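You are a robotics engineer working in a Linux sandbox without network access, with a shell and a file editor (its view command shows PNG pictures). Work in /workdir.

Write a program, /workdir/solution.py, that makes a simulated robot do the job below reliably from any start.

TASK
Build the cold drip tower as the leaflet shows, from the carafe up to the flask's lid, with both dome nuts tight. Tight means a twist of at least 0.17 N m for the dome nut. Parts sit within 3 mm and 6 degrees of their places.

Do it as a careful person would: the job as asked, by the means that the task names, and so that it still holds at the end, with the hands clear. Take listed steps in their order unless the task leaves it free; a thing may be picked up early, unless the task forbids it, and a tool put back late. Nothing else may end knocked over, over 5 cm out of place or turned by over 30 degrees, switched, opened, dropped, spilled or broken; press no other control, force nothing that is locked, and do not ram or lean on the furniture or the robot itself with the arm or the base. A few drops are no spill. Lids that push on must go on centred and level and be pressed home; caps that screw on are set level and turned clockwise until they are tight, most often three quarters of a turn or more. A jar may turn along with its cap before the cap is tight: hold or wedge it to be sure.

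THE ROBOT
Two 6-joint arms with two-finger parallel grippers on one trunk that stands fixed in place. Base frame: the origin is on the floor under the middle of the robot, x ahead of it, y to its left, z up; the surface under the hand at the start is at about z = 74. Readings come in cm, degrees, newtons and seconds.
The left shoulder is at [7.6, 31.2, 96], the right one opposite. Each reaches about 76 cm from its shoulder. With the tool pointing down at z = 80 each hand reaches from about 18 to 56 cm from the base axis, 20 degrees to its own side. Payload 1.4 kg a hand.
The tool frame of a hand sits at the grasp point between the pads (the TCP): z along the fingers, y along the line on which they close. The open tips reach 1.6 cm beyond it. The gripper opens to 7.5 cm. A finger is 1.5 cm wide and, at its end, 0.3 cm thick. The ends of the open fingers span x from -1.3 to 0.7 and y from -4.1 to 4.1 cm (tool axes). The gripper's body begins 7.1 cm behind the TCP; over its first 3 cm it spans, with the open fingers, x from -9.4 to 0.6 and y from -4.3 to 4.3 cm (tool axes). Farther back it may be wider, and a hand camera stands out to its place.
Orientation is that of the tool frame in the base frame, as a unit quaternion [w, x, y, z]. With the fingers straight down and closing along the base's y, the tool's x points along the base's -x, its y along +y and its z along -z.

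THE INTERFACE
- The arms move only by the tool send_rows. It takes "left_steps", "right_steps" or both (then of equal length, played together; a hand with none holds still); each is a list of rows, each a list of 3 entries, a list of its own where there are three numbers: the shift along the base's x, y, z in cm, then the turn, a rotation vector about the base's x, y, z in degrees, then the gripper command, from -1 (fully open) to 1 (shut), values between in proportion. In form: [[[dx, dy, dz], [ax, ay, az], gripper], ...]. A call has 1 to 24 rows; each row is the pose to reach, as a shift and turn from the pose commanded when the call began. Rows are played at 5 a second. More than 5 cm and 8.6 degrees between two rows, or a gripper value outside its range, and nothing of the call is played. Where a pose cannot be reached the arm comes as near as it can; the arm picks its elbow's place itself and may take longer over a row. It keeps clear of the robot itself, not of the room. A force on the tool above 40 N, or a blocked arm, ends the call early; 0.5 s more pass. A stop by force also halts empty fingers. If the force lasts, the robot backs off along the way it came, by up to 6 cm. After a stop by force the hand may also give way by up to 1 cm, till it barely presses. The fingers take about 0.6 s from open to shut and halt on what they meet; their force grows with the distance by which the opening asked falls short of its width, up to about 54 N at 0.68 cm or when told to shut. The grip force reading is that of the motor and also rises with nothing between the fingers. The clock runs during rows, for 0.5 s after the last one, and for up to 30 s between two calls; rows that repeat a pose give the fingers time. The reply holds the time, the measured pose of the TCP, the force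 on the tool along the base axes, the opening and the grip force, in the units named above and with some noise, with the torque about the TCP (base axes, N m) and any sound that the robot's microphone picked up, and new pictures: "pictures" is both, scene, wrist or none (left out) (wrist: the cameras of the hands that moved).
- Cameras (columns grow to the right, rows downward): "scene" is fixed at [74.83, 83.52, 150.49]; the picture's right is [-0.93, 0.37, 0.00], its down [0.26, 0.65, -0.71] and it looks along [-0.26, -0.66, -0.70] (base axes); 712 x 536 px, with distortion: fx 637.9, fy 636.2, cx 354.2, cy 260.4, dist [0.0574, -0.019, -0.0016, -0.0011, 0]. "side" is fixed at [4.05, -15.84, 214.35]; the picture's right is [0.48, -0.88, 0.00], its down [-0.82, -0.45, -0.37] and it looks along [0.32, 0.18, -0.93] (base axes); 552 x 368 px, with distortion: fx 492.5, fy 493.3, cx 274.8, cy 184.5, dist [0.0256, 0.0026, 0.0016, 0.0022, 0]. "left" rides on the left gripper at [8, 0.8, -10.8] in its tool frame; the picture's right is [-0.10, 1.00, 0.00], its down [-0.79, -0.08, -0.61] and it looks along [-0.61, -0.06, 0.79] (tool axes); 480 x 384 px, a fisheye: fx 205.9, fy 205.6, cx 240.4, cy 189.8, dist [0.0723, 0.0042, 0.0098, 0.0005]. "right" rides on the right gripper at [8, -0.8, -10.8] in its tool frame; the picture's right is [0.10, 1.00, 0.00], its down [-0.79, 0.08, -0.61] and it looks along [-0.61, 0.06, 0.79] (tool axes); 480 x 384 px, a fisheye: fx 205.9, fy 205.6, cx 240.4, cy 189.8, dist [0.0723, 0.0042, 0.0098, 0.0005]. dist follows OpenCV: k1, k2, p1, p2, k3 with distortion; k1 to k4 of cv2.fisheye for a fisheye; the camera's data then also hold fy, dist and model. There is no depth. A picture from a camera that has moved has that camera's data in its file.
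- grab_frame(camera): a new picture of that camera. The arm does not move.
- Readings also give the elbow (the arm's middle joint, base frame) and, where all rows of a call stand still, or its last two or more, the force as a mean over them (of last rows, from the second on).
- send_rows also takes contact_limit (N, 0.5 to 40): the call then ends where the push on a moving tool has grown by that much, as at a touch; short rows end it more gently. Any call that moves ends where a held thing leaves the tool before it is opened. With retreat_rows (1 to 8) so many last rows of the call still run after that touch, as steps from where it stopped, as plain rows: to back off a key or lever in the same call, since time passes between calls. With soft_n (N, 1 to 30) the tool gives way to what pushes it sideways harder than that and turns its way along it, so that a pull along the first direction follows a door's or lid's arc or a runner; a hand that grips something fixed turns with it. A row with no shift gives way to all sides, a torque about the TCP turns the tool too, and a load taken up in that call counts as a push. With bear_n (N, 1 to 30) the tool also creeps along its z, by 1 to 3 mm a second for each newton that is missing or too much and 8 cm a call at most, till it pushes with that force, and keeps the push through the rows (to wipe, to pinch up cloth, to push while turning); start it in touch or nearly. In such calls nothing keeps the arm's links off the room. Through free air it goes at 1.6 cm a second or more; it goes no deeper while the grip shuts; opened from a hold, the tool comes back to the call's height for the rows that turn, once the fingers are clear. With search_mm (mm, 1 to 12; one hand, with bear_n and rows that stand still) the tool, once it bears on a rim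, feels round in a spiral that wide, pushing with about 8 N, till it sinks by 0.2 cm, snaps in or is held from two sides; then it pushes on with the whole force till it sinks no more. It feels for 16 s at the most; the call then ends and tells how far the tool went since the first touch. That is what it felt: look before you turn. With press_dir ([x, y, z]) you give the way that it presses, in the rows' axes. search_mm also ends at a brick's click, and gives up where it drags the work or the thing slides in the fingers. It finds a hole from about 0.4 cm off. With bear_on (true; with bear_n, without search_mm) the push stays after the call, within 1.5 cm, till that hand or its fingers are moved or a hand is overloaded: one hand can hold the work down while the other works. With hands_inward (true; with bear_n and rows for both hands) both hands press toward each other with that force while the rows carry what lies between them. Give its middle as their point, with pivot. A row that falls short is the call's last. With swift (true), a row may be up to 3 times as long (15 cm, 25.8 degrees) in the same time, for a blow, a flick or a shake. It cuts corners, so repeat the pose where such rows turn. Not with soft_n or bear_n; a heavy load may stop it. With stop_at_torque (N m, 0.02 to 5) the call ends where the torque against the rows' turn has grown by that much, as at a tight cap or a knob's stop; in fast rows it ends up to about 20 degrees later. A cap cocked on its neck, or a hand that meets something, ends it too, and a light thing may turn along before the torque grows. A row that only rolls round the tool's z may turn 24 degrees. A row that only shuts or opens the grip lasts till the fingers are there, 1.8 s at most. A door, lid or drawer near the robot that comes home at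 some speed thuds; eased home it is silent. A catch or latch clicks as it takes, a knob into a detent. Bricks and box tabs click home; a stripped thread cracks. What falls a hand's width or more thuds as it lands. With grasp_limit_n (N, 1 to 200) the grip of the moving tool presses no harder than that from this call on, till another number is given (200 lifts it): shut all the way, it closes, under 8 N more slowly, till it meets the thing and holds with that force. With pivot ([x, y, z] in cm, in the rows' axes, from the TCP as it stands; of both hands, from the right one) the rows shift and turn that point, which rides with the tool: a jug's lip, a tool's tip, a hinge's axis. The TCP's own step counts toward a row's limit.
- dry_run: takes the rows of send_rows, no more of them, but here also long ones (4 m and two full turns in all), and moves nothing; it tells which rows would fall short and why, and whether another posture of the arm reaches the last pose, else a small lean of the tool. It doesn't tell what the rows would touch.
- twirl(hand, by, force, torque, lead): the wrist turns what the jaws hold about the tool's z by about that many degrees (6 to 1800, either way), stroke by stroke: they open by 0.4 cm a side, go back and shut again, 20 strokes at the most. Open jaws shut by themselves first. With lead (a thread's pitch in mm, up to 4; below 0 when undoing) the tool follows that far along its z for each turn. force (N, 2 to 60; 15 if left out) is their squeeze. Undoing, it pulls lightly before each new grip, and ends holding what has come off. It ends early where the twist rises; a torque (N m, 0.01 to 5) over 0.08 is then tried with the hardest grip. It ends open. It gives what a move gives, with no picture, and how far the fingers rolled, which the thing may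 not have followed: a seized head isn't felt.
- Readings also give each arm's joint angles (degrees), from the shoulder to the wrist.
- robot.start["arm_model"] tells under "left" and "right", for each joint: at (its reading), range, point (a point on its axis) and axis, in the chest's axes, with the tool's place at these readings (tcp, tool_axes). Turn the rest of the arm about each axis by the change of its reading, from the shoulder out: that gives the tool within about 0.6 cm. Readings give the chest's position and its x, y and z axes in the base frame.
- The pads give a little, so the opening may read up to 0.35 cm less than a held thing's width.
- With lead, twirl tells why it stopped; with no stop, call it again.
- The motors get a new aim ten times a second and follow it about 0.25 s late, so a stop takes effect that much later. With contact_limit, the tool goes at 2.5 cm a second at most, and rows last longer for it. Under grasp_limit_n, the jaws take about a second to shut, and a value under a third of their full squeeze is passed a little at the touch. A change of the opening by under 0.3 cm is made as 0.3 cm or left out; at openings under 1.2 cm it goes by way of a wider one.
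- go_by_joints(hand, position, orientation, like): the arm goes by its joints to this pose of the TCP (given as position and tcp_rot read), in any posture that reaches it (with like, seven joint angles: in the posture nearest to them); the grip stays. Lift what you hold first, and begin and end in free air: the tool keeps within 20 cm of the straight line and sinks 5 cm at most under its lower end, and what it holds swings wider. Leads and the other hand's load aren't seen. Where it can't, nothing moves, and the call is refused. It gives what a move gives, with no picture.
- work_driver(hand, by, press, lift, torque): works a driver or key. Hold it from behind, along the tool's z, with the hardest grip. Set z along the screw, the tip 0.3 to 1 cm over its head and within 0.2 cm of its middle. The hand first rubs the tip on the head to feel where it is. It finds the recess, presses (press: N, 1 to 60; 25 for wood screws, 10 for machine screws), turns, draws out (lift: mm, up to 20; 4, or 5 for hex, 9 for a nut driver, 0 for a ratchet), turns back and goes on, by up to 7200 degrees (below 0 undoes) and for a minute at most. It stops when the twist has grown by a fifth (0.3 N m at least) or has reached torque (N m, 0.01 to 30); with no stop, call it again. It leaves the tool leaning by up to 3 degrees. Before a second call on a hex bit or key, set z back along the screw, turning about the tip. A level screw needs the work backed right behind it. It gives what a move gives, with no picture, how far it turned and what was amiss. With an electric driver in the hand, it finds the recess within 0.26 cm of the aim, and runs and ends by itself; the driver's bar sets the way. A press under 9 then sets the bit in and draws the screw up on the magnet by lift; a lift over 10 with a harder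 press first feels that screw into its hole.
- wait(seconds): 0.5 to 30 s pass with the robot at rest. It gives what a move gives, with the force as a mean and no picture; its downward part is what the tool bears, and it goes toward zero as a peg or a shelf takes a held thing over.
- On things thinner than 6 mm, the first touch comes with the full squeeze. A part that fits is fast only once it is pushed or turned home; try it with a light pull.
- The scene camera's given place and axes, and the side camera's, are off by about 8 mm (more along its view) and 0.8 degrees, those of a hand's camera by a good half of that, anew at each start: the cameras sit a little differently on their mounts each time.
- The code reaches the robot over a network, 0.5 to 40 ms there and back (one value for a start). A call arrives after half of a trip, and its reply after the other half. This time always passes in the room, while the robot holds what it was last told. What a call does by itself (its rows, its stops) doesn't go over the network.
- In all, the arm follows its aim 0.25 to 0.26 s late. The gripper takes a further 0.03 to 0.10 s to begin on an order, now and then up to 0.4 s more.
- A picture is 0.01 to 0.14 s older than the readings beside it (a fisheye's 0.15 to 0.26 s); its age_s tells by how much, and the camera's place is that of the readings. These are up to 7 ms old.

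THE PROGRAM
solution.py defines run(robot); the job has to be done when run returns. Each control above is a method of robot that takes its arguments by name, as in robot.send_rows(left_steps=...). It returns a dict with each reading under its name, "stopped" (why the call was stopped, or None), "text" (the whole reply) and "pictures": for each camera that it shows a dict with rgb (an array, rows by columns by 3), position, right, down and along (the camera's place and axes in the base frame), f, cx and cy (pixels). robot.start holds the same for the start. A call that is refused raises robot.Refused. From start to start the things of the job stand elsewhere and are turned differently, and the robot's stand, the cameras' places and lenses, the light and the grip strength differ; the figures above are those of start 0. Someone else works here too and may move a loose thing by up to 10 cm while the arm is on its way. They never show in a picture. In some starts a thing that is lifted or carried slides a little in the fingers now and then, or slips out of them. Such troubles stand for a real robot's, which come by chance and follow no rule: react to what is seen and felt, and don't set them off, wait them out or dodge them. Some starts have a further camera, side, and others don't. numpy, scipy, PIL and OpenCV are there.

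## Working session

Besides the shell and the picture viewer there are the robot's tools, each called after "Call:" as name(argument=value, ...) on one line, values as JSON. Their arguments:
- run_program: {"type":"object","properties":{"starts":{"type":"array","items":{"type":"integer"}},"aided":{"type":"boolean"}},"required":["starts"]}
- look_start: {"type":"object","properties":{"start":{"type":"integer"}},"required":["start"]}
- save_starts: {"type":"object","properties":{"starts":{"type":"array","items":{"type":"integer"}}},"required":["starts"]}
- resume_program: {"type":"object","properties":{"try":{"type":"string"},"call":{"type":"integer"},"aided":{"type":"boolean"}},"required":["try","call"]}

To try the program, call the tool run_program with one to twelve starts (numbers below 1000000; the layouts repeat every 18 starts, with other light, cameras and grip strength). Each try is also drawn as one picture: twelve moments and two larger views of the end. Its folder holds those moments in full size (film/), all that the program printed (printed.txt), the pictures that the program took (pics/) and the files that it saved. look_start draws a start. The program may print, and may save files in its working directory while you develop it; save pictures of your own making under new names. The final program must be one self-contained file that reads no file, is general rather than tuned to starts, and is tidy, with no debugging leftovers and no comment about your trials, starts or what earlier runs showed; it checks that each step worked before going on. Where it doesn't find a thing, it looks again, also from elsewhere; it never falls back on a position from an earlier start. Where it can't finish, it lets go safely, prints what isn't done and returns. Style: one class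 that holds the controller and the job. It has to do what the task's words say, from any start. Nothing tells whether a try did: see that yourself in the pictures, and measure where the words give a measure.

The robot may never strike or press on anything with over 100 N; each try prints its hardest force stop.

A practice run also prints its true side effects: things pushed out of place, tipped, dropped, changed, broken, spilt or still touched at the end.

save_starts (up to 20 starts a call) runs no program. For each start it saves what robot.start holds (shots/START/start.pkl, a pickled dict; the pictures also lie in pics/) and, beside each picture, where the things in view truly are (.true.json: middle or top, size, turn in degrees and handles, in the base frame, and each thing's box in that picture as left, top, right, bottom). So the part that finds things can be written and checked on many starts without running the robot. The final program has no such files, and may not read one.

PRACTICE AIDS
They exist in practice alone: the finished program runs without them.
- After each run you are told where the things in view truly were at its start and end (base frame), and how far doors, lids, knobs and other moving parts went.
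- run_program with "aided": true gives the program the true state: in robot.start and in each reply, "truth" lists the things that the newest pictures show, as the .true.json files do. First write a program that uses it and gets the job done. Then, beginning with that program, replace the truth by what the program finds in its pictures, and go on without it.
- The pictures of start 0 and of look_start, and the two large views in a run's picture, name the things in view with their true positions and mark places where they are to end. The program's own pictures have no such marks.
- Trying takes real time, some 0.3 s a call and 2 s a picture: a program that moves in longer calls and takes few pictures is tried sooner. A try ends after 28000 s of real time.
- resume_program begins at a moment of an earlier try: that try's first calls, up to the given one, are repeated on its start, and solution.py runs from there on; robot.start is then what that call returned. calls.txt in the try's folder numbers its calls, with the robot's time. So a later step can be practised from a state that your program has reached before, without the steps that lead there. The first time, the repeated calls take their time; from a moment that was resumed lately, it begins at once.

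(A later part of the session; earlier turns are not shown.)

```bash
cd /workdir; wc -l dev/*.py; cat go.sh lg.sh tr.sh; cat dev/job.py
```

```text
    87 dev/arm.py
    16 dev/cache.py
    59 dev/cam.py
    22 dev/carry1.py
   119 dev/debug.py
    14 dev/depth.py
    94 dev/dv.py
     9 dev/edit.py
    22 dev/errmodel.py
    53 dev/fitfingers.py
    28 dev/fitshape.py
    27 dev/flask1.py
    28 dev/fr.py
     8 dev/fr2.py
    16 dev/fr3.py
    13 dev/fr4.py
   122 dev/geo.py
   908 dev/job.py
   585 dev/job_v1.py
   659 dev/job_v2.py
   672 dev/job_v3.py
   894 dev/job_v4.py
   908 dev/job_v5.py
    59 dev/kin.py
    48 dev/lab.py
    34 dev/nut1.py
    11 dev/nut2.py
    13 dev/parts_view.py
   493 dev/plan.py
   258 dev/plan_v2.py
   260 dev/plan_v3.py
   455 dev/plan_v4.py
   455 dev/plan_v5.py
    47 dev/seal1.py
   182 dev/shapes.py
    16 dev/sheet.py
    39 dev/shelf1.py
    23 dev/show.py
     8 dev/site1.py
    15 dev/site2.py
    24 dev/site3.py
     9 dev/t1.py
    16 dev/t10.py
    22 dev/t11.py
    24 dev/t2.py
    20 dev/t3.py
    16 dev/t4.py
    20 dev/t5.py
    12 dev/t6.py
     7 dev/t7.py
    15 dev/t8.py
    15 dev/t9.py
    23 dev/tones.py
    13 dev/top.py
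   322 dev/vision.py
    34 dev/world.py
  8371 total
#!/bin/bash
# usage: go.sh [state.pkl] ['python action body']
cat > /workdir/solution.py <<EOT
import os; os.environ['OMP_NUM_THREADS']=os.environ['OPENBLAS_NUM_THREADS']='1'
import sys; sys.path.insert(0,'/workdir/dev')
import debug
from debug import *
def action(b):
    ${2:-b.build()}
def run(robot): debug.run(robot,'$1',action)
EOT
#!/bin/bash
# lg.sh run [from-pattern] : short log
f=$(ls -d /workdir/runs/${1}*/ | head -1)log.txt
[ -d /workdir/runs/$1 ] && f=/workdir/runs/$1/log.txt
grep -v -e "${X:- look }" -e '^  File' -e '^    ' -e 'joints allow' -e 'head pan' -e 'stops so far' -e 'REPLY stopped' $f | sed -n "/${2:-.}/,\$p" | sed 's/  */ /g; s/\[ /[/g' | cut -c1-${W:-190}
#!/bin/bash
# tr.sh RUN : troubles per start
for d in $(ls -d runs/${1}*); do echo "=== $d"; grep -E "TROUBLE|LOST|TRUTH|REPLY|STAND|FIND T|Traceback|Error" $d/log.txt | grep -v -e 'joints allow' -e 'head pan' -e 'stops so' | sed 's/  */ /g; s/\[ /[/g; s/RuntimeError//; s/; the commanded pose is now the measured one//; s/ < persist:[0-9]*//; s/ < add_part:[0-9]*//' | awk '{k=$0; sub(/^\[[^]]*\] /,"",k); if(k!=p)print; p=k}' | cut -c1-${W:-170} | head -${N:-14}; done
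from geo import *
from arm import *
from shapes import *
from vision import *
from plan import *

# ---------------------------------------------------------------- the job

SAG = 0.2
SLIDE_LEAD = np.array([2, 2, 0, 0, 0, 9])
NUT_TORQUE = 0.17

# Each arm's errors: six joint offsets, a constant twist, and a twist that wanders as the arm moves.
ARM_ERRORS = {'left': slice(0, 18), 'right': slice(18, 36)}
WANDER = np.array([0.14, 0.14, 0.14, 0.45, 0.45, 0.45])
ARM_SPREAD = np.concatenate([[0.5, 0.4, 0.4, 2.2, 1.6, 2.8], [0.25, 0.35, 0.45, 0.7, 0.7, 0.7], WANDER])
CLEAR_SHARE, SURE_SHARE, FOUND_SHARE, ABSENT_SHARE, FIND_QUALITY = 0.8, 0.66, 0.55, 0.42, 0.58
SLIP = np.diag([0.5, 0.5, 0.6, 8, 8, 4]) ** 2

# The loose parts; those that look alike are told apart together.
KIT = (['shelf', 'shelf'], ['spacer', 'spacer'], ['valve'], ['flask', 'beaker', 'carafe'], ['dish', 'collar', 'filter'],
       ['seal'], ['lid'], ['nut', 'nut'])

# Where both hands look from at first: ahead, aside, turned outward, leaned.
LOOKOUTS = ((33, 23, -12, 22), (26, 26, -5, 10), (36, 28, 10, 30), (38, 18, -20, 35))

# Where a hand waits: ahead, aside, up, turned outward, leaned.
RESTS = ((32, 28, 104, 10, 25), (29, 42, 104, 25, 25), (36, 36, 116, 10, 48))


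def spread_of(across, height, lean, spin=0.0):
    return np.diag(np.array([across, across, height, lean, lean, spin]) ** 2)


def both_ways(R):
    return np.kron(np.eye(2), R)


class TowerBuilder:
    """Builds the cold drip tower. A Kalman filter over the arms' errors and the things' poses joins all that the hand
    cameras see; every move is planned round the things as the filter has them."""

    def __init__(self, robot):
        self.robot = robot
        self.reply = robot.start
        self.random = np.random.default_rng(1)
        self.command = {side: self.reading(side) for side in SIDES}
        self.fingers = {side: -1.0 for side in SIDES}
        self.errors = np.zeros(36)
        self.P = np.diag(np.tile(ARM_SPREAD, 2) ** 2)
        self.mount = {}
        self.cast = {side: np.zeros(2) for side in SIDES}
        self.things, self.trays, self.tower, self.vacated, self.room = [], [], [], [], ROBOT

    # ------------------------------------------------------------ what is where

    def reading(self, side):
        w, x, y, z = self.reply[side + '_tcp_rot']
        return pose(Rotation.from_quat([x, y, z, w]).as_matrix(), self.reply[side + '_position'])

    def gap(self, side):
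        return float(np.clip(self.reply[side + '_finger_gap'], 0, OPEN))

    def arm_rate(self, side, T):
        """How the filter's errors twist the true tool away from a reading T."""
        H = np.zeros((6, len(self.P)))
        H[:, ARM_ERRORS[side]] = error_rates(side, T)
        return H

    def tool(self, side):
        T = self.reading(side)
        return twisted(T, self.arm_rate(side, T)[:, :36] @ self.errors)

    def aim(self, side, goal):
        """The reading at which the tool is truly at the goal."""
        T = goal
        for _ in range(2):
            T = twisted(goal, -self.arm_rate(side, T)[:, :36] @ self.errors)
        return T

    def tool_rate(self, side, point):
        T = self.reading(side)
        return lever(point - T[:3, 3]) @ self.arm_rate(side, T)

    def thing_rate(self, thing):
        H = np.zeros((6, len(self.P)))
        H[:, thing.slot] = np.eye(6)
        if thing.holder:
            H = both_ways(self.tool(thing.holder)[:3, :3]) @ H + self.tool_rate(thing.holder, thing.T[:3, 3])
        return H

    def held(self, side):
        return next((thing for thing in self.things if thing.holder == side), None)

    def follow_hands(self):
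        for thing in self.things:
            if thing.holder:
                thing.T = self.tool(thing.holder) @ thing.grip

    def admit(self, thing, spread):
        size = len(self.P)
        thing.slot = slice(size, size + 6)
        self.P = np.pad(self.P, (0, 6))
        self.P[thing.slot, thing.slot] = spread
        (self.trays if thing.name == 'tray' else self.things).append(thing)

    def loosen(self, thing, spread):
        """Allows for a thing having moved by itself."""
        R = both_ways(self.tool(thing.holder)[:3, :3].T if thing.holder else np.eye(3))
        self.P[thing.slot, thing.slot] += R @ spread @ R.T

    def loosen_tower(self, across, spin):
        H = np.zeros((len(self.P), 6))
        for thing in self.tower:
            H[thing.slot] = lever(thing.T[:3, 3] - self.tower[0].T[:3, 3])
        self.P += H @ spread_of(across, 0, 0, spin) @ H.T

    def hand_over(self, thing, side):
        """From now on the thing rides with this hand, or with none."""
        H = self.thing_rate(thing)
        if side:
            H = both_ways(self.tool(side)[:3, :3].T) @ (H - self.tool_rate(side, thing.T[:3, 3]))
        F = np.eye(len(self.P))
        F[thing.slot] = H
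        self.P = F @ self.P @ F.T
        thing.holder, thing.grip = side, inverse(self.tool(side)) @ thing.T if side else None

    def correct(self, H, information, evidence):
        PH = self.P @ H.T
        gain = PH @ np.linalg.inv(np.eye(len(H)) + information @ H @ PH)
        change = gain @ evidence
        self.P -= gain @ information @ PH.T
        self.P = (self.P + self.P.T) / 2
        self.errors += change[:36]
        for thing in self.things + self.trays:
            if thing.holder:
                thing.grip = twisted(thing.grip, change[thing.slot])
            else:
                thing.T = twisted(thing.T, change[thing.slot])
        self.follow_hands()

    def constrain(self, H, miss, spread):
        """Takes in that the twists H should make up for this miss, give or take the spread."""
        information = np.diag(np.asarray(spread, float) ** -2)
        self.correct(H, information, information @ miss)

    def wander(self, side, before):
        twist = twist_between(before, self.reading(side))
        if norm(twist[:3]) + norm(twist[3:]) / 3 < 0.03:
            return
        keep = np.exp(-norm(twist[:3]) / 20 - norm(twist[3:]) / 60) * np.repeat([0.9, 0.97], 3)
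        index = np.arange(ARM_ERRORS[side].stop - 6, ARM_ERRORS[side].stop)
        self.errors[index] *= keep
        self.P[index] *= keep[:, None]
        self.P[:, index] *= keep
        self.P[index, index] += WANDER ** 2 * (1 - keep ** 2)

    # ------------------------------------------------------------ looking

    def view(self, side):
        picture = self.robot.grab_frame(camera=side)['pictures'][side]
        self.mount.setdefault(side, inverse(self.reading(side)) @ camera_pose(picture))
        view = make_view(picture, self.tool(side) @ self.mount[side], self.cast[side])
        view.side = side
        return view

    def hand(self, side):
        return Record(T=self.tool(side), shape=hand_shape(side, round(self.gap(side), 1)))

    def blockers(self, thing):
        return [other for other in self.things if other is not thing] + [self.hand(side) for side in SIDES]

    def squash(self, thing):
        """The rubber seal gets narrower between the fingers."""
        if thing.name != 'seal' or not thing.holder:
            return np.eye(4)
        across = thing.grip[1, :3]
        return pose(np.eye(3) - max(1 - (self.gap(thing.holder) + 0.1) / HANDLING['seal'].width, 0) * np.outer(across, across))

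    def sight(self, view, thing, window=None, absent=ABSENT_SHARE):
        """Fits a thing to a picture and takes in the result. True if it is there, False if not, None if out of sight."""
        if any(within(thing, other) for other in self.things):
            return None
        H = self.thing_rate(thing) - self.tool_rate(view.side, thing.T[:3, 3])
        expected = H @ self.P @ H.T
        leeway = spread_of(0.12, 0.1, 5 / thing.shape.size, 0 if thing.shape.round else 5 / thing.shape.size)
        result = fit_thing(view, thing, expected + leeway if window is None else window, self.blockers(thing), self.squash(thing))
        if thing.holder == view.side and result and result.share < CLEAR_SHARE:
            slipped = fit_thing(view, thing, expected + SLIP, self.blockers(thing), self.squash(thing))
            if slipped and slipped.share > max(result.share + 0.12, SURE_SHARE) and slipped.count > 0.6 * result.count:
                self.loosen(thing, SLIP)
                result, expected = slipped, expected + SLIP
        if result is None or result.share < FOUND_SHARE:
            return False if result and result.count > 30 and result.share < absent else None
        ray = middle_of(thing) - view.eye[:3, 3]
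        noise = spread_of(0.001 * norm(ray), 0.001 * norm(ray), 1.5 / thing.shape.size, 1.5 / thing.shape.size)
        noise[:3, :3] += np.outer(ray, ray) * 0.004 ** 2
        soften = np.linalg.inv(np.eye(6) + result.information @ noise)
        information, evidence = soften @ result.information, soften @ result.evidence
        gains = [evidence @ S @ np.linalg.solve(np.eye(6) + information @ S, evidence) for S in (expected, expected + 9 * leeway)]
        if window is None and gains[1] - gains[0] > 20:
            if result.share < SURE_SHARE:
                return None
            self.loosen(thing, 4 * leeway)
        self.correct(H, information, evidence)
        view.eye = self.tool(view.side) @ self.mount[view.side]
        return True

    def look(self, side, *things, without=None):
        """Takes a picture, finds the camera's place from the things round it, and notes whether these things are seen."""
        view = self.view(side)

        def prominence(thing):
            ray = middle_of(thing) - view.eye[:3, 3]
            return min(thing.shape.size, 7) / max(norm(ray), 12) * (unit(ray) @ view.eye[:3, 2] > 0.45)

        landmarks = [t for t in self.things if not t.holder and not among(t, (*things, without)) and prominence(t) > 0.09]
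        for thing in sorted(landmarks, key=prominence, reverse=True)[:4]:
            seen = self.sight(view, thing)
            thing.doubted = thing.doubted if seen is None else not seen
        view.seen = [self.sight(view, thing) for thing in things]
        return view

    def missing(self, names):
        """Those of these names, each as often as it is listed, for which no thing is known."""
        known = [thing.name for thing in self.things]
        return [name for k, name in enumerate(names) if names[:k + 1].count(name) > known.count(name)]

    def standing(self, thing, rest):
        """Sets a thing down on what lies under it, and gives how well that fixes its pose."""
        inside = min([beyond(tray, thing.T[:3, 3]) for tray in self.trays] + [9.0])
        if thing.name == 'shelf':
            return spread_of(3, 0.8, 9, 10)
        level = pose(turn(swing(thing.T[:3, :3] @ rest[2, :3], UP)) @ thing.T[:3, :3], [*thing.T[:2, 3], TABLE + rest[2, 3]])
        if thing.shape.size > 15:
            thing.T = level
            return spread_of(3, 0.03, 0.1, 10)
        thing.T = level if inside < 0 else raised(level, -TRAY_FLOOR)
        return spread_of(3, 0.3, 4, 10) if abs(inside) < thing.shape.radius or rest[2, 2] < 0.9 else spread_of(3, 0.05, 0.4)

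    def find(self, view, names, centre, reach, rests_of=upright_rests):
        """Searches a picture, round a point of the table, for things of these names, and admits those that it shows."""
        blockers, options = self.blockers(None), {}
        mask = covered(view, blockers)
        for name in set(names):
            size, rests = SHAPES[name].size, rests_of(name)
            step = 0.55 if size < 8 else 1.0 if name != 'tray' else 1.5
            window = spread_of(0.8, 0.6, 8, 4) if name == 'shelf' else spread_of(0.6 * step, 0.2, 1.5, 4 * (len(rests) > 1))
            options[name] = [Record(quality=FIND_QUALITY, thing=None)]
            for _, T, rest in scan(view, name, rests, table_cells(centre[:2] - reach, centre[:2] + reach, step), step, mask):
                result = fit_thing(view, body(name, T), window, blockers)
                if result is not None and result.count > 12 + size:
                    quality = result.share * (0.4 + 0.6 * result.tint) * result.count / (result.count + 2)
                    thing = body(name, result.T)
                    if not any(overlap(thing, other) for other in self.things):
                        options[name].append(Record(quality=quality, thing=thing, rest=rest, window=window / 4))
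        choices = [choice for choice in itertools.product(*(options[name] for name in names))
                   if not any(a.thing and b.thing and overlap(a.thing, b.thing) for a, b in itertools.combinations(choice, 2))]
        for option in max(choices, key=lambda choice: sum(option.quality for option in choice)):
            if option.thing:
< truncated lines 338-714 >
...e = min(force + (2 if before - self.height(seal, step) > 0.5 else 5), HARDEST_PRESS)
        raise RuntimeError('the seal does not go home')

    def swing_round(self, side, nut, step, tilt, azimuth, push, **options):
        """Swings the hand round a nut to this azimuth, bearing down with this force, once the fingers have opened or shut."""
        place, begin = raised(place_of(step), self.height(nut, step)), azimuth_of(self.tool(side))
        goals = [turning_pose(place, a, tilt) for a in np.linspace(begin, azimuth, 2 + int(abs(azimuth - begin) / 19))[1:]]
        rows = [twisted(self.aim(side, raised(T, SAG)), give(side, T, -push * UP)) for T in goals]
        self.drive({side: [self.command[side]] + rows + rows[-1:]}, swift=True, **options)

    def screw(self, side, nut, step):
        """Turns a nut down stroke by stroke, until it takes more than the twist that is asked for."""
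        stroke = widest_stroke(side, place_of(step), self.obstacles(None, nut))
        self.make_way(side, [turning_pose(place_of(step), a, stroke.tilt) for a in np.linspace(stroke.first, stroke.last, 7)])
        tilt, twists, idle = 180 - lean_of(self.tool(side)), [], []
        for _ in range(3600 // max(stroke.span, 60)):
            begin, low = azimuth_of(self.tool(side)), self.height(nut, step) < 0.25
            self.fingers[side] = 1.0
            for azimuth in np.linspace(begin, stroke.last, 2 + int(low * abs(begin - stroke.last) / 38))[1:]:
                self.swing_round(side, nut, step, tilt, azimuth, 1.5, grasp_limit_n=200 if low else nut.how.squeeze)
                (twists if low else idle).append(self.reply[side + '_torque'][2])
                self.note_stroke(side, nut, step, None)
                if np.median(([0] * 3 + twists)[-3:]) - np.median(idle or [0.05]) > NUT_TORQUE + 0.05:
                    return
            self.hand_over(nut, None)
            self.fingers[side], tilt = 1 - 2 * nut.how.opened / OPEN, stroke.tilt
            self.swing_round(side, nut, step, tilt, stroke.first, 0)
            self.loosen(nut, spread_of(0.03, 0.06, 0.5))
            if self.look(side, step.support, nut).seen[1] is False:
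                nut.doubted = True
                raise RuntimeError('the nut has come off its rod')
            self.settle(side, turning_pose(raised(place_of(step), self.height(nut, step)), stroke.first, tilt), 0.2, 0.2)
        raise RuntimeError('the nut does not get tight')

    def let_go(self, side, thing):
        self.hand_over(thing, None)
        self.set_fingers(side, thing.how.released)
        self.glide(side, leaving(thing, thing.how, self.tool(side)), 2.0)

    def check_seat(self, side, thing, step):
        """Looks at a thing that has been let go, to see that it is over its place."""
        thing.T = twisted(thing.T, self.misfit(thing, raised(place_of(step), step.short * (thing.name == 'seal'))) / 2)
        window = spread_of(0.12, 0.15 + abs(self.height(thing, step)) / 2, 1.5, 0 if thing.shape.round else 1)
        self.loosen(thing, window)
        seen = [self.sight(self.look(camera, step.support, without=thing), thing, window) for camera in (side, OTHER[side])]
        miss = self.misfit(thing, place_of(step))
        thing.doubted = True not in seen and not within(thing, step.support)
        if thing.doubted or norm(miss[:2]) > 0.4 or norm(miss[3:]) > (12 if thing.name == 'seal' else 5):
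            raise RuntimeError(f'the {thing.name} does not sit in its place')

    def in_seat(self, step):
        """The part that stands in the seat of this step, if one does."""
        for thing in self.things:
            miss = self.misfit(thing, place_of(step))
            if thing.name == step.name and not thing.holder and norm(miss[:2]) < 0.4 and abs(miss[2]) < step.short + 0.4:
                return thing if norm(miss[3:]) < (15 if thing.name == 'seal' else 5) else None
        return None

    def add_part(self, step):
        """Does one step of the leaflet, or what is left of it."""
        thing = self.in_seat(step)
        if thing is None:
            thing = self.fetch(step)
            side = thing.holder
            self.seat(side, thing, step)
        else:
            side = min(sides_for(step, self.obstacles(None, thing)), key=lambda side: norm(self.tool(side)[:3, 3] - thing.T[:3, 3]))
        if thing.name == 'nut':
            if not thing.holder:
                self.reach_nut(side, thing, step)
            self.screw(side, thing, step)
        if thing.holder or thing.name == 'nut':
            self.let_go(side, thing)
            self.check_seat(side, thing, step)
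        if thing.name == 'seal':
            self.press_home(side, thing, step)
        if self.height(thing, step) > 0.3:
            raise RuntimeError(f'the {thing.name} is not down in its place')
        self.tower.append(thing)

    def reach_nut(self, side, nut, step):
        """Brings the open fingers round a nut that sits on its rod."""
        stroke = widest_stroke(side, place_of(step), self.obstacles(None, nut))
        T = turning_pose(nut.T, stroke.first, stroke.tilt)
        nut.how = HANDLING['nut']
        self.make_way(side, [T, raised(T, 4)])
        self.travel(side, raised(T, 3.5), nut.how.opened)
        self.look(side, step.support, nut)
        self.settle(side, turning_pose(nut.T, stroke.first, stroke.tilt), 0.2, 0.2)

    # ------------------------------------------------------------ setting things right

    def find_again(self, thing):
        """Looks for a thing that may have moved: where it was, then round there, then all over the table."""
        side, spot = nearer_side(thing.T[:3, 3]), thing.T[:3, 3]
        window = spread_of(0.8, 0.8, 10, 5) if spot[2] > TABLE + 1 else spread_of(0.8, 0.2, 4, 5)
        self.loosen(thing, window)
        view = self.survey_from(side, spot, 0, without=thing)
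        if view and self.sight(view, thing, window):
            thing.doubted = False
            return
        self.forget(thing)
        self.search(spot, view)

    def find_tower(self):
        """Finds the base anew, and takes what is built on it along."""
        base = self.tower[0]
        for swerve, side in itertools.product((0, 30, -30), SIDES):
            view = self.survey_from(side, base.T[:3, 3], swerve, height=32)
            loose = [thing for thing in self.things if not among(thing, self.tower)]
            self.things = list(loose)
            if view:
                self.find(view, ['base'], base.T[:3, 3], 15)
            found, self.things = self.things[len(loose):], loose + self.tower
            if found:
                motion = twisted(base.T, self.misfit(base, found[0].T)) @ inverse(base.T)
                for thing in self.tower:
                    thing.T, thing.doubted = motion @ thing.T, False
                self.loosen_tower(0.4, 1.5)
                self.sight(view, base)
                return
        raise RuntimeError('cannot find the base')

    def lose(self, side, thing):
        """Frees a thing that has slid or fallen out of the fingers, and expects it right below them."""
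        self.hand_over(thing, None)
        self.set_fingers(side, thing.how.opened)
        step = next_step(self.tower)
        floor = place_of(step)[2, 3] if norm(self.misfit(thing, place_of(step))[:2]) < 1.5 else TABLE + TRAY_FLOOR
        thing.T[2, 3], thing.doubted = min(floor, thing.T[2, 3]), True

    def recover(self):
        """Lets go of what is not properly held, and finds again what has left its known place."""
        for side in SIDES:
            thing = self.held(side)
            if thing and not self.holding(side):
                self.lose(side, thing)
            elif thing and thing.doubted:
                self.loosen(thing, SLIP)
                thing.doubted = not self.look(side, thing).seen[0]
        if self.tower[0].doubted:
            self.find_tower()
        for thing in [thing for thing in self.things if thing.doubted and not thing.holder and not among(thing, self.tower)]:
            self.find_again(thing)
        self.search(self.tower[0].T[:3, 3])

    def persist(self, task, *arguments):
        """Does a task; after each trouble it takes stock and goes at it again."""
        for attempt in range(7):
            try:
                self.recover()
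                return task(*arguments)
            except (RuntimeError, self.robot.Refused) as trouble:
                self.note(trouble)
                last = trouble
        raise RuntimeError(last)

    def note(self, trouble):
        print('Trying again:', trouble)

    # ------------------------------------------------------------ bringing the base within reach

    def move_base(self):
        """Slides the base by its rods to where the hands can reach all of the tower, if they cannot where it stands."""
        base = self.tower[0]
        choice = choose_site(base, [thing for thing in self.things if thing is not base], self.trays, self.scene)
        if choice is None:
            return
        site, holds = choice
        self.make_way('left', [backed(rod_pose('left', base.T, holds['left']), distance) for distance in (0, 5)])
        for side in SIDES:
            self.travel(side, backed(rod_pose(side, base.T, holds[side]), 4), ROD_OPENING)
        for distance, side in itertools.product((1.0, 0.0), SIDES):
            if self.look(side, base).seen[0] is False:
                base.doubted = True
                raise RuntimeError('the base is not where it was')
            self.settle(side, backed(rod_pose(side, base.T, holds[side]), distance), 0.2, 0.5)
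        try:
            self.set_both_fingers(0, grasp_limit_n=200)
            if not all(0.3 < self.gap(side) < 1.9 for side in SIDES):
                raise RuntimeError('the fingers missed the rods')
            self.slide(base, site, holds)
        finally:
            base.doubted = True
            self.set_both_fingers(ROD_OPENING)
            self.drive({side: eased_steps([T, raised(backed(T, 4), 1)], 2.0) for side, T in self.command.items()})

    def set_both_fingers(self, gap, **options):
        self.fingers = dict.fromkeys(SIDES, 1 - 2 * gap / OPEN)
        self.drive({side: [self.command[side]] * 3 for side in SIDES}, **options)

    def slide(self, base, site, holds):
        """Takes much of the base's weight with both hands, slides it to the site, and lets it down without strain."""
        leads = {side: self.lag(side) for side in SIDES}

        def move(stages):
            self.drive({side: [twisted(leaning_on(side, self.aim(side, rod_pose(side, T, holds[side])), lift * UP), leads[side])
                               for T, lift in stages + stages[-1:]] for side in SIDES})
            rods = [np.array([T[:3, 3] * [1, 1, 0] for T in poses])
                    for poses in zip(*((rod_pose(side, base.T, holds[side]), self.tool(side)) for side in SIDES))]
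            (middle, span), (new_middle, new_span) = ((pair.mean(0), pair[0] - pair[1]) for pair in rods)
            base.T = shifted(about(middle, swing(span, new_span)) @ base.T, new_middle - middle)
            self.note_carry(holds)

        move([(base.T, share * BASE_LIFT) for share in (0.25, 0.5, 0.75, 1)])
        move([(T, BASE_LIFT) for T in steps_between(base.T, site, 0.6, 2.5)])
        move([(T, BASE_LIFT) for T in steps_between(site, twisted(site, np.clip(twist_between(base.T, site), -SLIDE_LEAD, SLIDE_LEAD)), 0.5, 2)])
        move([(base.T, share * BASE_LIFT) for share in (1, 0.7, 0.4, 0)])

    # ------------------------------------------------------------ the whole job

    def calibrate(self, view):
        self.cast[view.side] = table_chroma(view)
        view.tone[..., 1:] -= self.cast[view.side]
        self.mount[view.side] = fit_mount(view, self.mount[view.side], self.gap(view.side))
        view.eye = self.tool(view.side) @ self.mount[view.side]

    def survey(self):
        """Finds the base and the trays from above the rods, then the parts on each tray."""
        self.drive({side: eased_steps([T, pose(tool_axes(0, 25), [*T[:2, 3], 106])], 4.0) for side, T in self.command.items()})
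        for count, (x, y, azimuth, tilt) in enumerate(LOOKOUTS):
            goals = {side: pose(tool_axes(azimuth * sign, tilt), [x, 5 + y * sign, 106]) for side, sign in OUTWARD.items()}
            self.drive({side: eased_steps([self.command[side], T], 4.0) + [T] for side, T in goals.items()})
            for side in SIDES:
                view = self.view(side)
                if count == 0:
                    self.calibrate(view)
                for thing in self.things:
                    self.sight(view, thing)
                if self.missing(['base']):
                    self.find(view, ['base'], np.array([50, 6]), 26)
                if not any(tray.T[1, 3] * OUTWARD[side] > 0 for tray in self.trays):
                    self.find(view, ['tray'], np.array([48, 5 + 30 * OUTWARD[side]]), 24)
            if self.things and len(self.trays) == 2:
                break
        else:
            raise RuntimeError('cannot find the base and the two trays')
        self.tower = self.things[:1]
        self.trays.sort(key=lambda tray: -tray.T[1, 3])
        self.room = room_round(self.trays[1])
        for side, tray, groups in zip(SIDES, self.trays, (KIT[3:7], KIT[:3] + KIT[7:])):
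            view = self.survey_from(side, tray.T[:3, 3], 0)
            for group in groups if view else ():
                self.find(view, group, tray.T[:3, 3] + [3, 0, 0], 28 if group[0] == 'shelf' else 20)
        self.search(self.trays[1].T[:3, 3] + [12, 0, 0])

    def withdraw(self):
        """Stands down whatever is still held, and takes both hands well away from the tower."""
        for side in SIDES:
            try:
                thing = self.held(side)
                if thing and self.holding(side):
                    scene = self.obstacles(None, thing)
                    spots = spots_for(thing, [other for other in self.things if other is not thing], self.trays, self.vacated)
                    steps = [step_aside(thing.name, spot) for spot in spots[:30]]
                    for step in sorted(steps, key=lambda step: -seat_pose(side, thing, thing.how, thing.grip, step, scene)[0])[:1]:
                        self.stand(thing, step)
                self.rest(side, self.obstacles(side))
            except (RuntimeError, self.robot.Refused) as trouble:
                print(f'The {side} hand stays where it is:', trouble)

    def build(self):
        try:
            self.survey()
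            if len(self.tower) == 1:
                self.persist(self.move_base)
            while len(self.tower) <= len(LEAFLET):
                self.persist(self.add_part, next_step(self.tower))
            print('The tower is built.')
        except (RuntimeError, self.robot.Refused) as trouble:
            print(f'Stopped: {trouble}. Not done:', ', '.join(name for name, *_ in LEAFLET[max(len(self.tower) - 1, 0):]))
        self.withdraw()
```

```bash
cd /workdir; sed -n 258,470p dev/job.py
```

```text
                   if not any(a.thing and b.thing and overlap(a.thing, b.thing) for a, b in itertools.combinations(choice, 2))]
        for option in max(choices, key=lambda choice: sum(option.quality for option in choice)):
            if option.thing:
                self.admit(option.thing, self.standing(option.thing, option.rest))
                if not self.sight(view, option.thing, option.window):
                    self.forget(option.thing)

    def take_stock(self, view, centre, reach):
        """Forgets the loose parts that a picture shows to have left their places, and searches it for all that are missing."""
        for thing in [thing for thing in self.things if not thing.holder and not among(thing, self.tower)]:
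            if norm(thing.T[:2, 3] - centre[:2]) < reach and self.sight(view, thing, absent=FOUND_SHARE) is False:
                self.forget(thing)
        for group in KIT:
            if self.missing(group):
                self.find(view, self.missing(group), centre, reach)

    def forget(self, thing):
        self.things, self.trays = ([other for other in kept if other is not thing] for kept in (self.things, self.trays))

    # ------------------------------------------------------------ moving

    def take(self, reply):
        before = {side: self.reading(side) for side in SIDES}
        self.reply = {**self.reply, **reply}
        for side in SIDES:
            self.wander(side, before[side])
        self.follow_hands()

    def lag(self, side):
        return twist_between(self.reading(side), self.command[side])

    def play(self, paths, **options):
        """Sends each hand along its commanded poses. Tells why it was cut short, if it was."""
        count = max(map(len, paths.values()))
        for first in range(0, count, 24):
            rows, lags = {}, {side: self.lag(side) for side in paths}
            for side, path in paths.items():
                chunk = (path + path[-1:] * count)[first:min(first + 24, count)]
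                twists = [twist_between(self.command[side], T).tolist() for T in chunk]
                rows[side + '_steps'] = [[twist[:3], twist[3:], self.fingers[side]] for twist in twists]
                self.command[side] = chunk[-1]
            reply = self.robot.send_rows(**rows, **options)
            self.take(reply)
            cut = reply['stopped'] or next((key for key in reply if 'out of reach' in key), None)
            if cut:
                for side in paths:
                    self.command[side] = twisted(self.reading(side), lags[side] * (not reply['stopped']))
                return cut
        return None

    def drive(self, paths, **options):
        cut = self.play(paths, **options)
        if cut:
            raise RuntimeError(cut)

    def glide(self, side, goals, strides):
        """Moves through true poses of the tool in straight legs, and comes to rest."""
        rows = eased_steps([self.command[side]] + [self.aim(side, T) for T in goals], strides)
        self.drive({side: rows + rows[-1:]})

    def approach(self, side, goal, lead=None, stride=0.8):
        """Goes to a true pose nearby. The command keeps its present lead over the soft joints, or takes this one."""
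        target = twisted(self.aim(side, goal), self.lag(side) if lead is None else lead)
        self.drive({side: steps_between(self.command[side], target, stride, 3) + [target]})

    def settle(self, side, goal, across, height):
        for _ in range(3):
            miss = twist_between(self.tool(side), goal)
            if norm(miss[:2]) > across or abs(miss[2]) > height or norm(miss[3:]) > 1.5:
                self.approach(side, goal)

    def wiggle(self, side, goal, lead, push, radius):
        """Bears down at a pose with this force and circles round it."""
        centre = twisted(self.aim(side, goal), lead + give(side, goal, -push * UP))
        swell = radius * np.array([0, 0.6, 1, 1, 1, 1, 1, 1, 0.8, 0.6, 0.3, 0, 0])
        self.drive({side: steps_between(self.command[side], centre, 0.5, 3)
                    + [shifted(centre, r * toward(70 * k)) for k, r in enumerate(swell)]})

    def set_fingers(self, side, gap, **options):
        self.fingers[side] = float(np.clip(1 - 2 * gap / OPEN, -1, 1))
        self.play({side: [self.command[side]]}, **options)

    def scene(self, *balls):
        return Record(balls=np.vstack(balls), room=self.room, errors={side: self.errors[ARM_ERRORS[side]] for side in SIDES})

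    def obstacles(self, side, *ignored):
        """All that this hand must keep off; without a side, the arms are left out."""
        balls = balls_of([t for t in self.things if not among(t, ignored) and not (side and t.holder == side)])
        return self.scene(balls, *[arm_balls(other, self.tool(other), self.gap(other)) for other in SIDES if side and other != side])

    def travel(self, side, goal, gap=None, stop_outside=False):
        """Takes the hand, and what it holds, to a pose by a free route; an empty hand takes this gap on the way.
        Into and out of narrow places it goes straight and slowly, and it may be asked to stop before the last of them."""
        scene, load = self.obstacles(side), self.held(side)
        gaps = {self.gap(side), self.gap(side) if gap is None else gap}

        def room_at(T, widths=gaps):
            found = [clearances(side, T, width, scene, load) for width in widths]
            return min(room.min() for room, _ in found), found[0][1]

        start = self.tool(side)
        first, last = way_out(start, lambda T: room_at(T, [self.gap(side)])), way_out(goal, room_at)
        route = find_route(first, last, room_at, self.random)
        if route is None:
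            raise RuntimeError(f'the {side} hand finds no free way')
        legs = [(T, 3.6 if load else 4.8) for T in route] + [(goal, 2.2)] * (pose_distance(last, goal) > 0 and not stop_outside)
        if pose_distance(start, first) > 0 and gap is not None:
            self.glide(side, [first], 2.2)
        elif pose_distance(start, first) > 0:
            legs.insert(0, (first, 2.2))
        if gap is not None:
            self.fingers[side] = 1 - 2 * gap / OPEN
        self.glide(side, *zip(*legs))

    def rest(self, side, scene):
        """Takes a hand back to its own side, well away from what is in the scene."""
        places = [pose(tool_axes(azimuth * OUTWARD[side], tilt), [x, y * OUTWARD[side], z]) for x, y, z, azimuth, tilt in RESTS]
        self.travel(side, max(places, key=lambda T: min(clearances(side, T, self.gap(side), scene)[0].min(), 2 * ROUTE_GAP)))

    def clear_of(self, side, T, scene):
        gaps, margin = clearances(side, T, self.gap(side), scene)
        return gaps.min() > ROUTE_GAP and margin > 2 * MARGIN_NEEDED

    def make_way(self, side, poses):
        """Takes the other hand out of the way of these poses."""
        scene = self.scene(*[arm_balls(side, T, OPEN) for T in poses])
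        if clearances(OTHER[side], self.tool(OTHER[side]), self.gap(OTHER[side]), scene)[0].min() < ROUTE_GAP:
            self.rest(OTHER[side], scene)

    def viewpoint(self, side, spot, swerve, dip, distance, aside=0):
        """The pose from which a camera sees a spot past its fingers, looking so far round from the arm's line and down."""
        bearing = heading(spot - SHOULDERS[side]) + swerve
        axes = tool_axes(bearing + aside, 73 - 0.93 * dip)
        eye = spot - distance * unit(toward(bearing) - np.tan(np.radians(dip)) * UP)
        return pose(axes, eye - axes @ self.mount[side][:3, 3])

    def survey_from(self, side, spot, swerve, height=18, without=None):
        """Looks down on a part of the table from above all that may stand there unseen."""
        side = OTHER[side] if self.held(side) else side
        scene = self.obstacles(None)
        ways = itertools.product((0, 15, -15, 30, -30), (56, 48, 63, 40), (37, 43, 50, 57))
        for T in (self.viewpoint(side, spot, swerve + more, dip, distance) for more, dip, distance in ways):
            if T[2, 3] > TABLE + height and self.clear_of(side, T, scene):
                self.make_way(side, [T])
                self.travel(side, T, OPEN)
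                return self.look(side, without=without)
        return None

    def search(self, spot, view=None):
        """Looks for the missing parts: round this spot first, then all over the table, and from more than one side."""
        if view:
            self.take_stock(view, spot, 16)
        spots = [spot] + [thing.T[:3, 3] for thing in self.trays + self.tower[:1]]
        for swerve, spot in itertools.product((0, 35, -35), spots):
            if not self.missing(sum(KIT, [])):
                return
            view = self.survey_from(nearer_side(spot), np.append(spot[:2], TABLE), swerve)
            if view:
                self.take_stock(view, spot, 28)
        if self.missing(sum(KIT, [])):
            raise RuntimeError('cannot find: ' + ', '.join(self.missing(sum(KIT, []))))

    def watch(self, side, poses, spot, radius):
        """Posts the other hand where its camera sees a spot from the side, while this one works at these poses."""
        watcher, worker = OTHER[side], Record(T=poses[0], shape=hand_shape(side, round(self.gap(side), 1)))
        fixed = [thing for thing in self.things if not thing.holder]
        scene = self.scene(balls_of(fixed), *[arm_balls(side, T, OPEN) for T in poses + [self.tool(side)]])
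        first = unit(spot - apply(poses[0], self.mount[side][:3, 3]))

        def merit(T):
            eye = apply(T, self.mount[watcher][:3, 3])
            ray = unit(spot - eye)
            return norm(np.cross(ray, first)) * 22 / max(norm(spot - eye), 22) * (0.7 + 0.3 * min(-ray[2] / 0.3, 1))

        def openness(T):
            camera = T @ self.mount[watcher]
            across = unit(np.cross(spot - camera[:3, 3], UP))
            points = np.array([spot + radius * a * across + b * UP for a in (-1.1, 1.1) for b in (-0.5, 0.5, 1.5)])
            own = Record(T=T, shape=hand_shape(watcher, round(self.gap(watcher), 1)))
            framed = unit(points - camera[:3, 3]) @ camera[:3, 2] > 0.72
            return 0.2 + 0.8 * np.mean(framed & ~hidden(camera[:3, 3], points, fixed + [worker, own]))

        here = self.tool(watcher)
        best = (1.3 * merit(here) * openness(here), here) if self.clear_of(watcher, here, scene) else (0, None)
        candidates = [self.viewpoint(watcher, spot, *how)
                      for how in itertools.product(range(-75, 76, 15), (8, 20, 32), (21, 25, 30, 36), (-25, 0, 25))]
        for value, T in sorted(((merit(T), T) for T in candidates), key=lambda pair: -pair[0]):
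            if value > best[0] and self.clear_of(watcher, T, scene):
                best = max(best, (value * openness(T), T), key=lambda pair: pair[0])
        if best[1] is None:
            self.rest(watcher, scene)
        elif best[1] is not here:
            self.travel(watcher, best[1])

    # ------------------------------------------------------------ picking up

    def pick(self, plan):
        side, thing, how, grasp = plan.side, plan.thing, plan.how, plan.grasp
        self.make_way(side, [thing.T @ grasp, raised(thing.T @ grasp, 8)])
        self.travel(side, standoff(thing, thing.T @ grasp), how.opened)
        self.loosen(thing, spread_of(0.15, 0, 0, 0 if thing.shape.round else 1))
        thing.doubted = True
        if not self.look(side, thing).seen[0]:
            raise RuntimeError(f'the {thing.name} is not where it was')
        self.settle(side, standoff(thing, thing.T @ grasp), 0.3, 1.0)
        self.approach(side, 0.8 * thing.T @ grasp + 0.2 * standoff(thing, thing.T @ grasp), stride=1.2)
        if self.look(side, thing).seen[0] is False:
            raise RuntimeError(f'the {thing.name} has moved')
        self.settle(side, thing.T @ grasp, 0.15, 0.12)
        self.set_fingers(side, how.width + 2.5 if how.inside else 0, grasp_limit_n=how.squeeze)
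        self.drive({side: [self.command[side]] * 2})
        thing.how, thing.width, home = how, self.gap(side), thing.T
        if abs(thing.width - how.width) > (1.4 if thing.name == 'seal' else 0.8):
```

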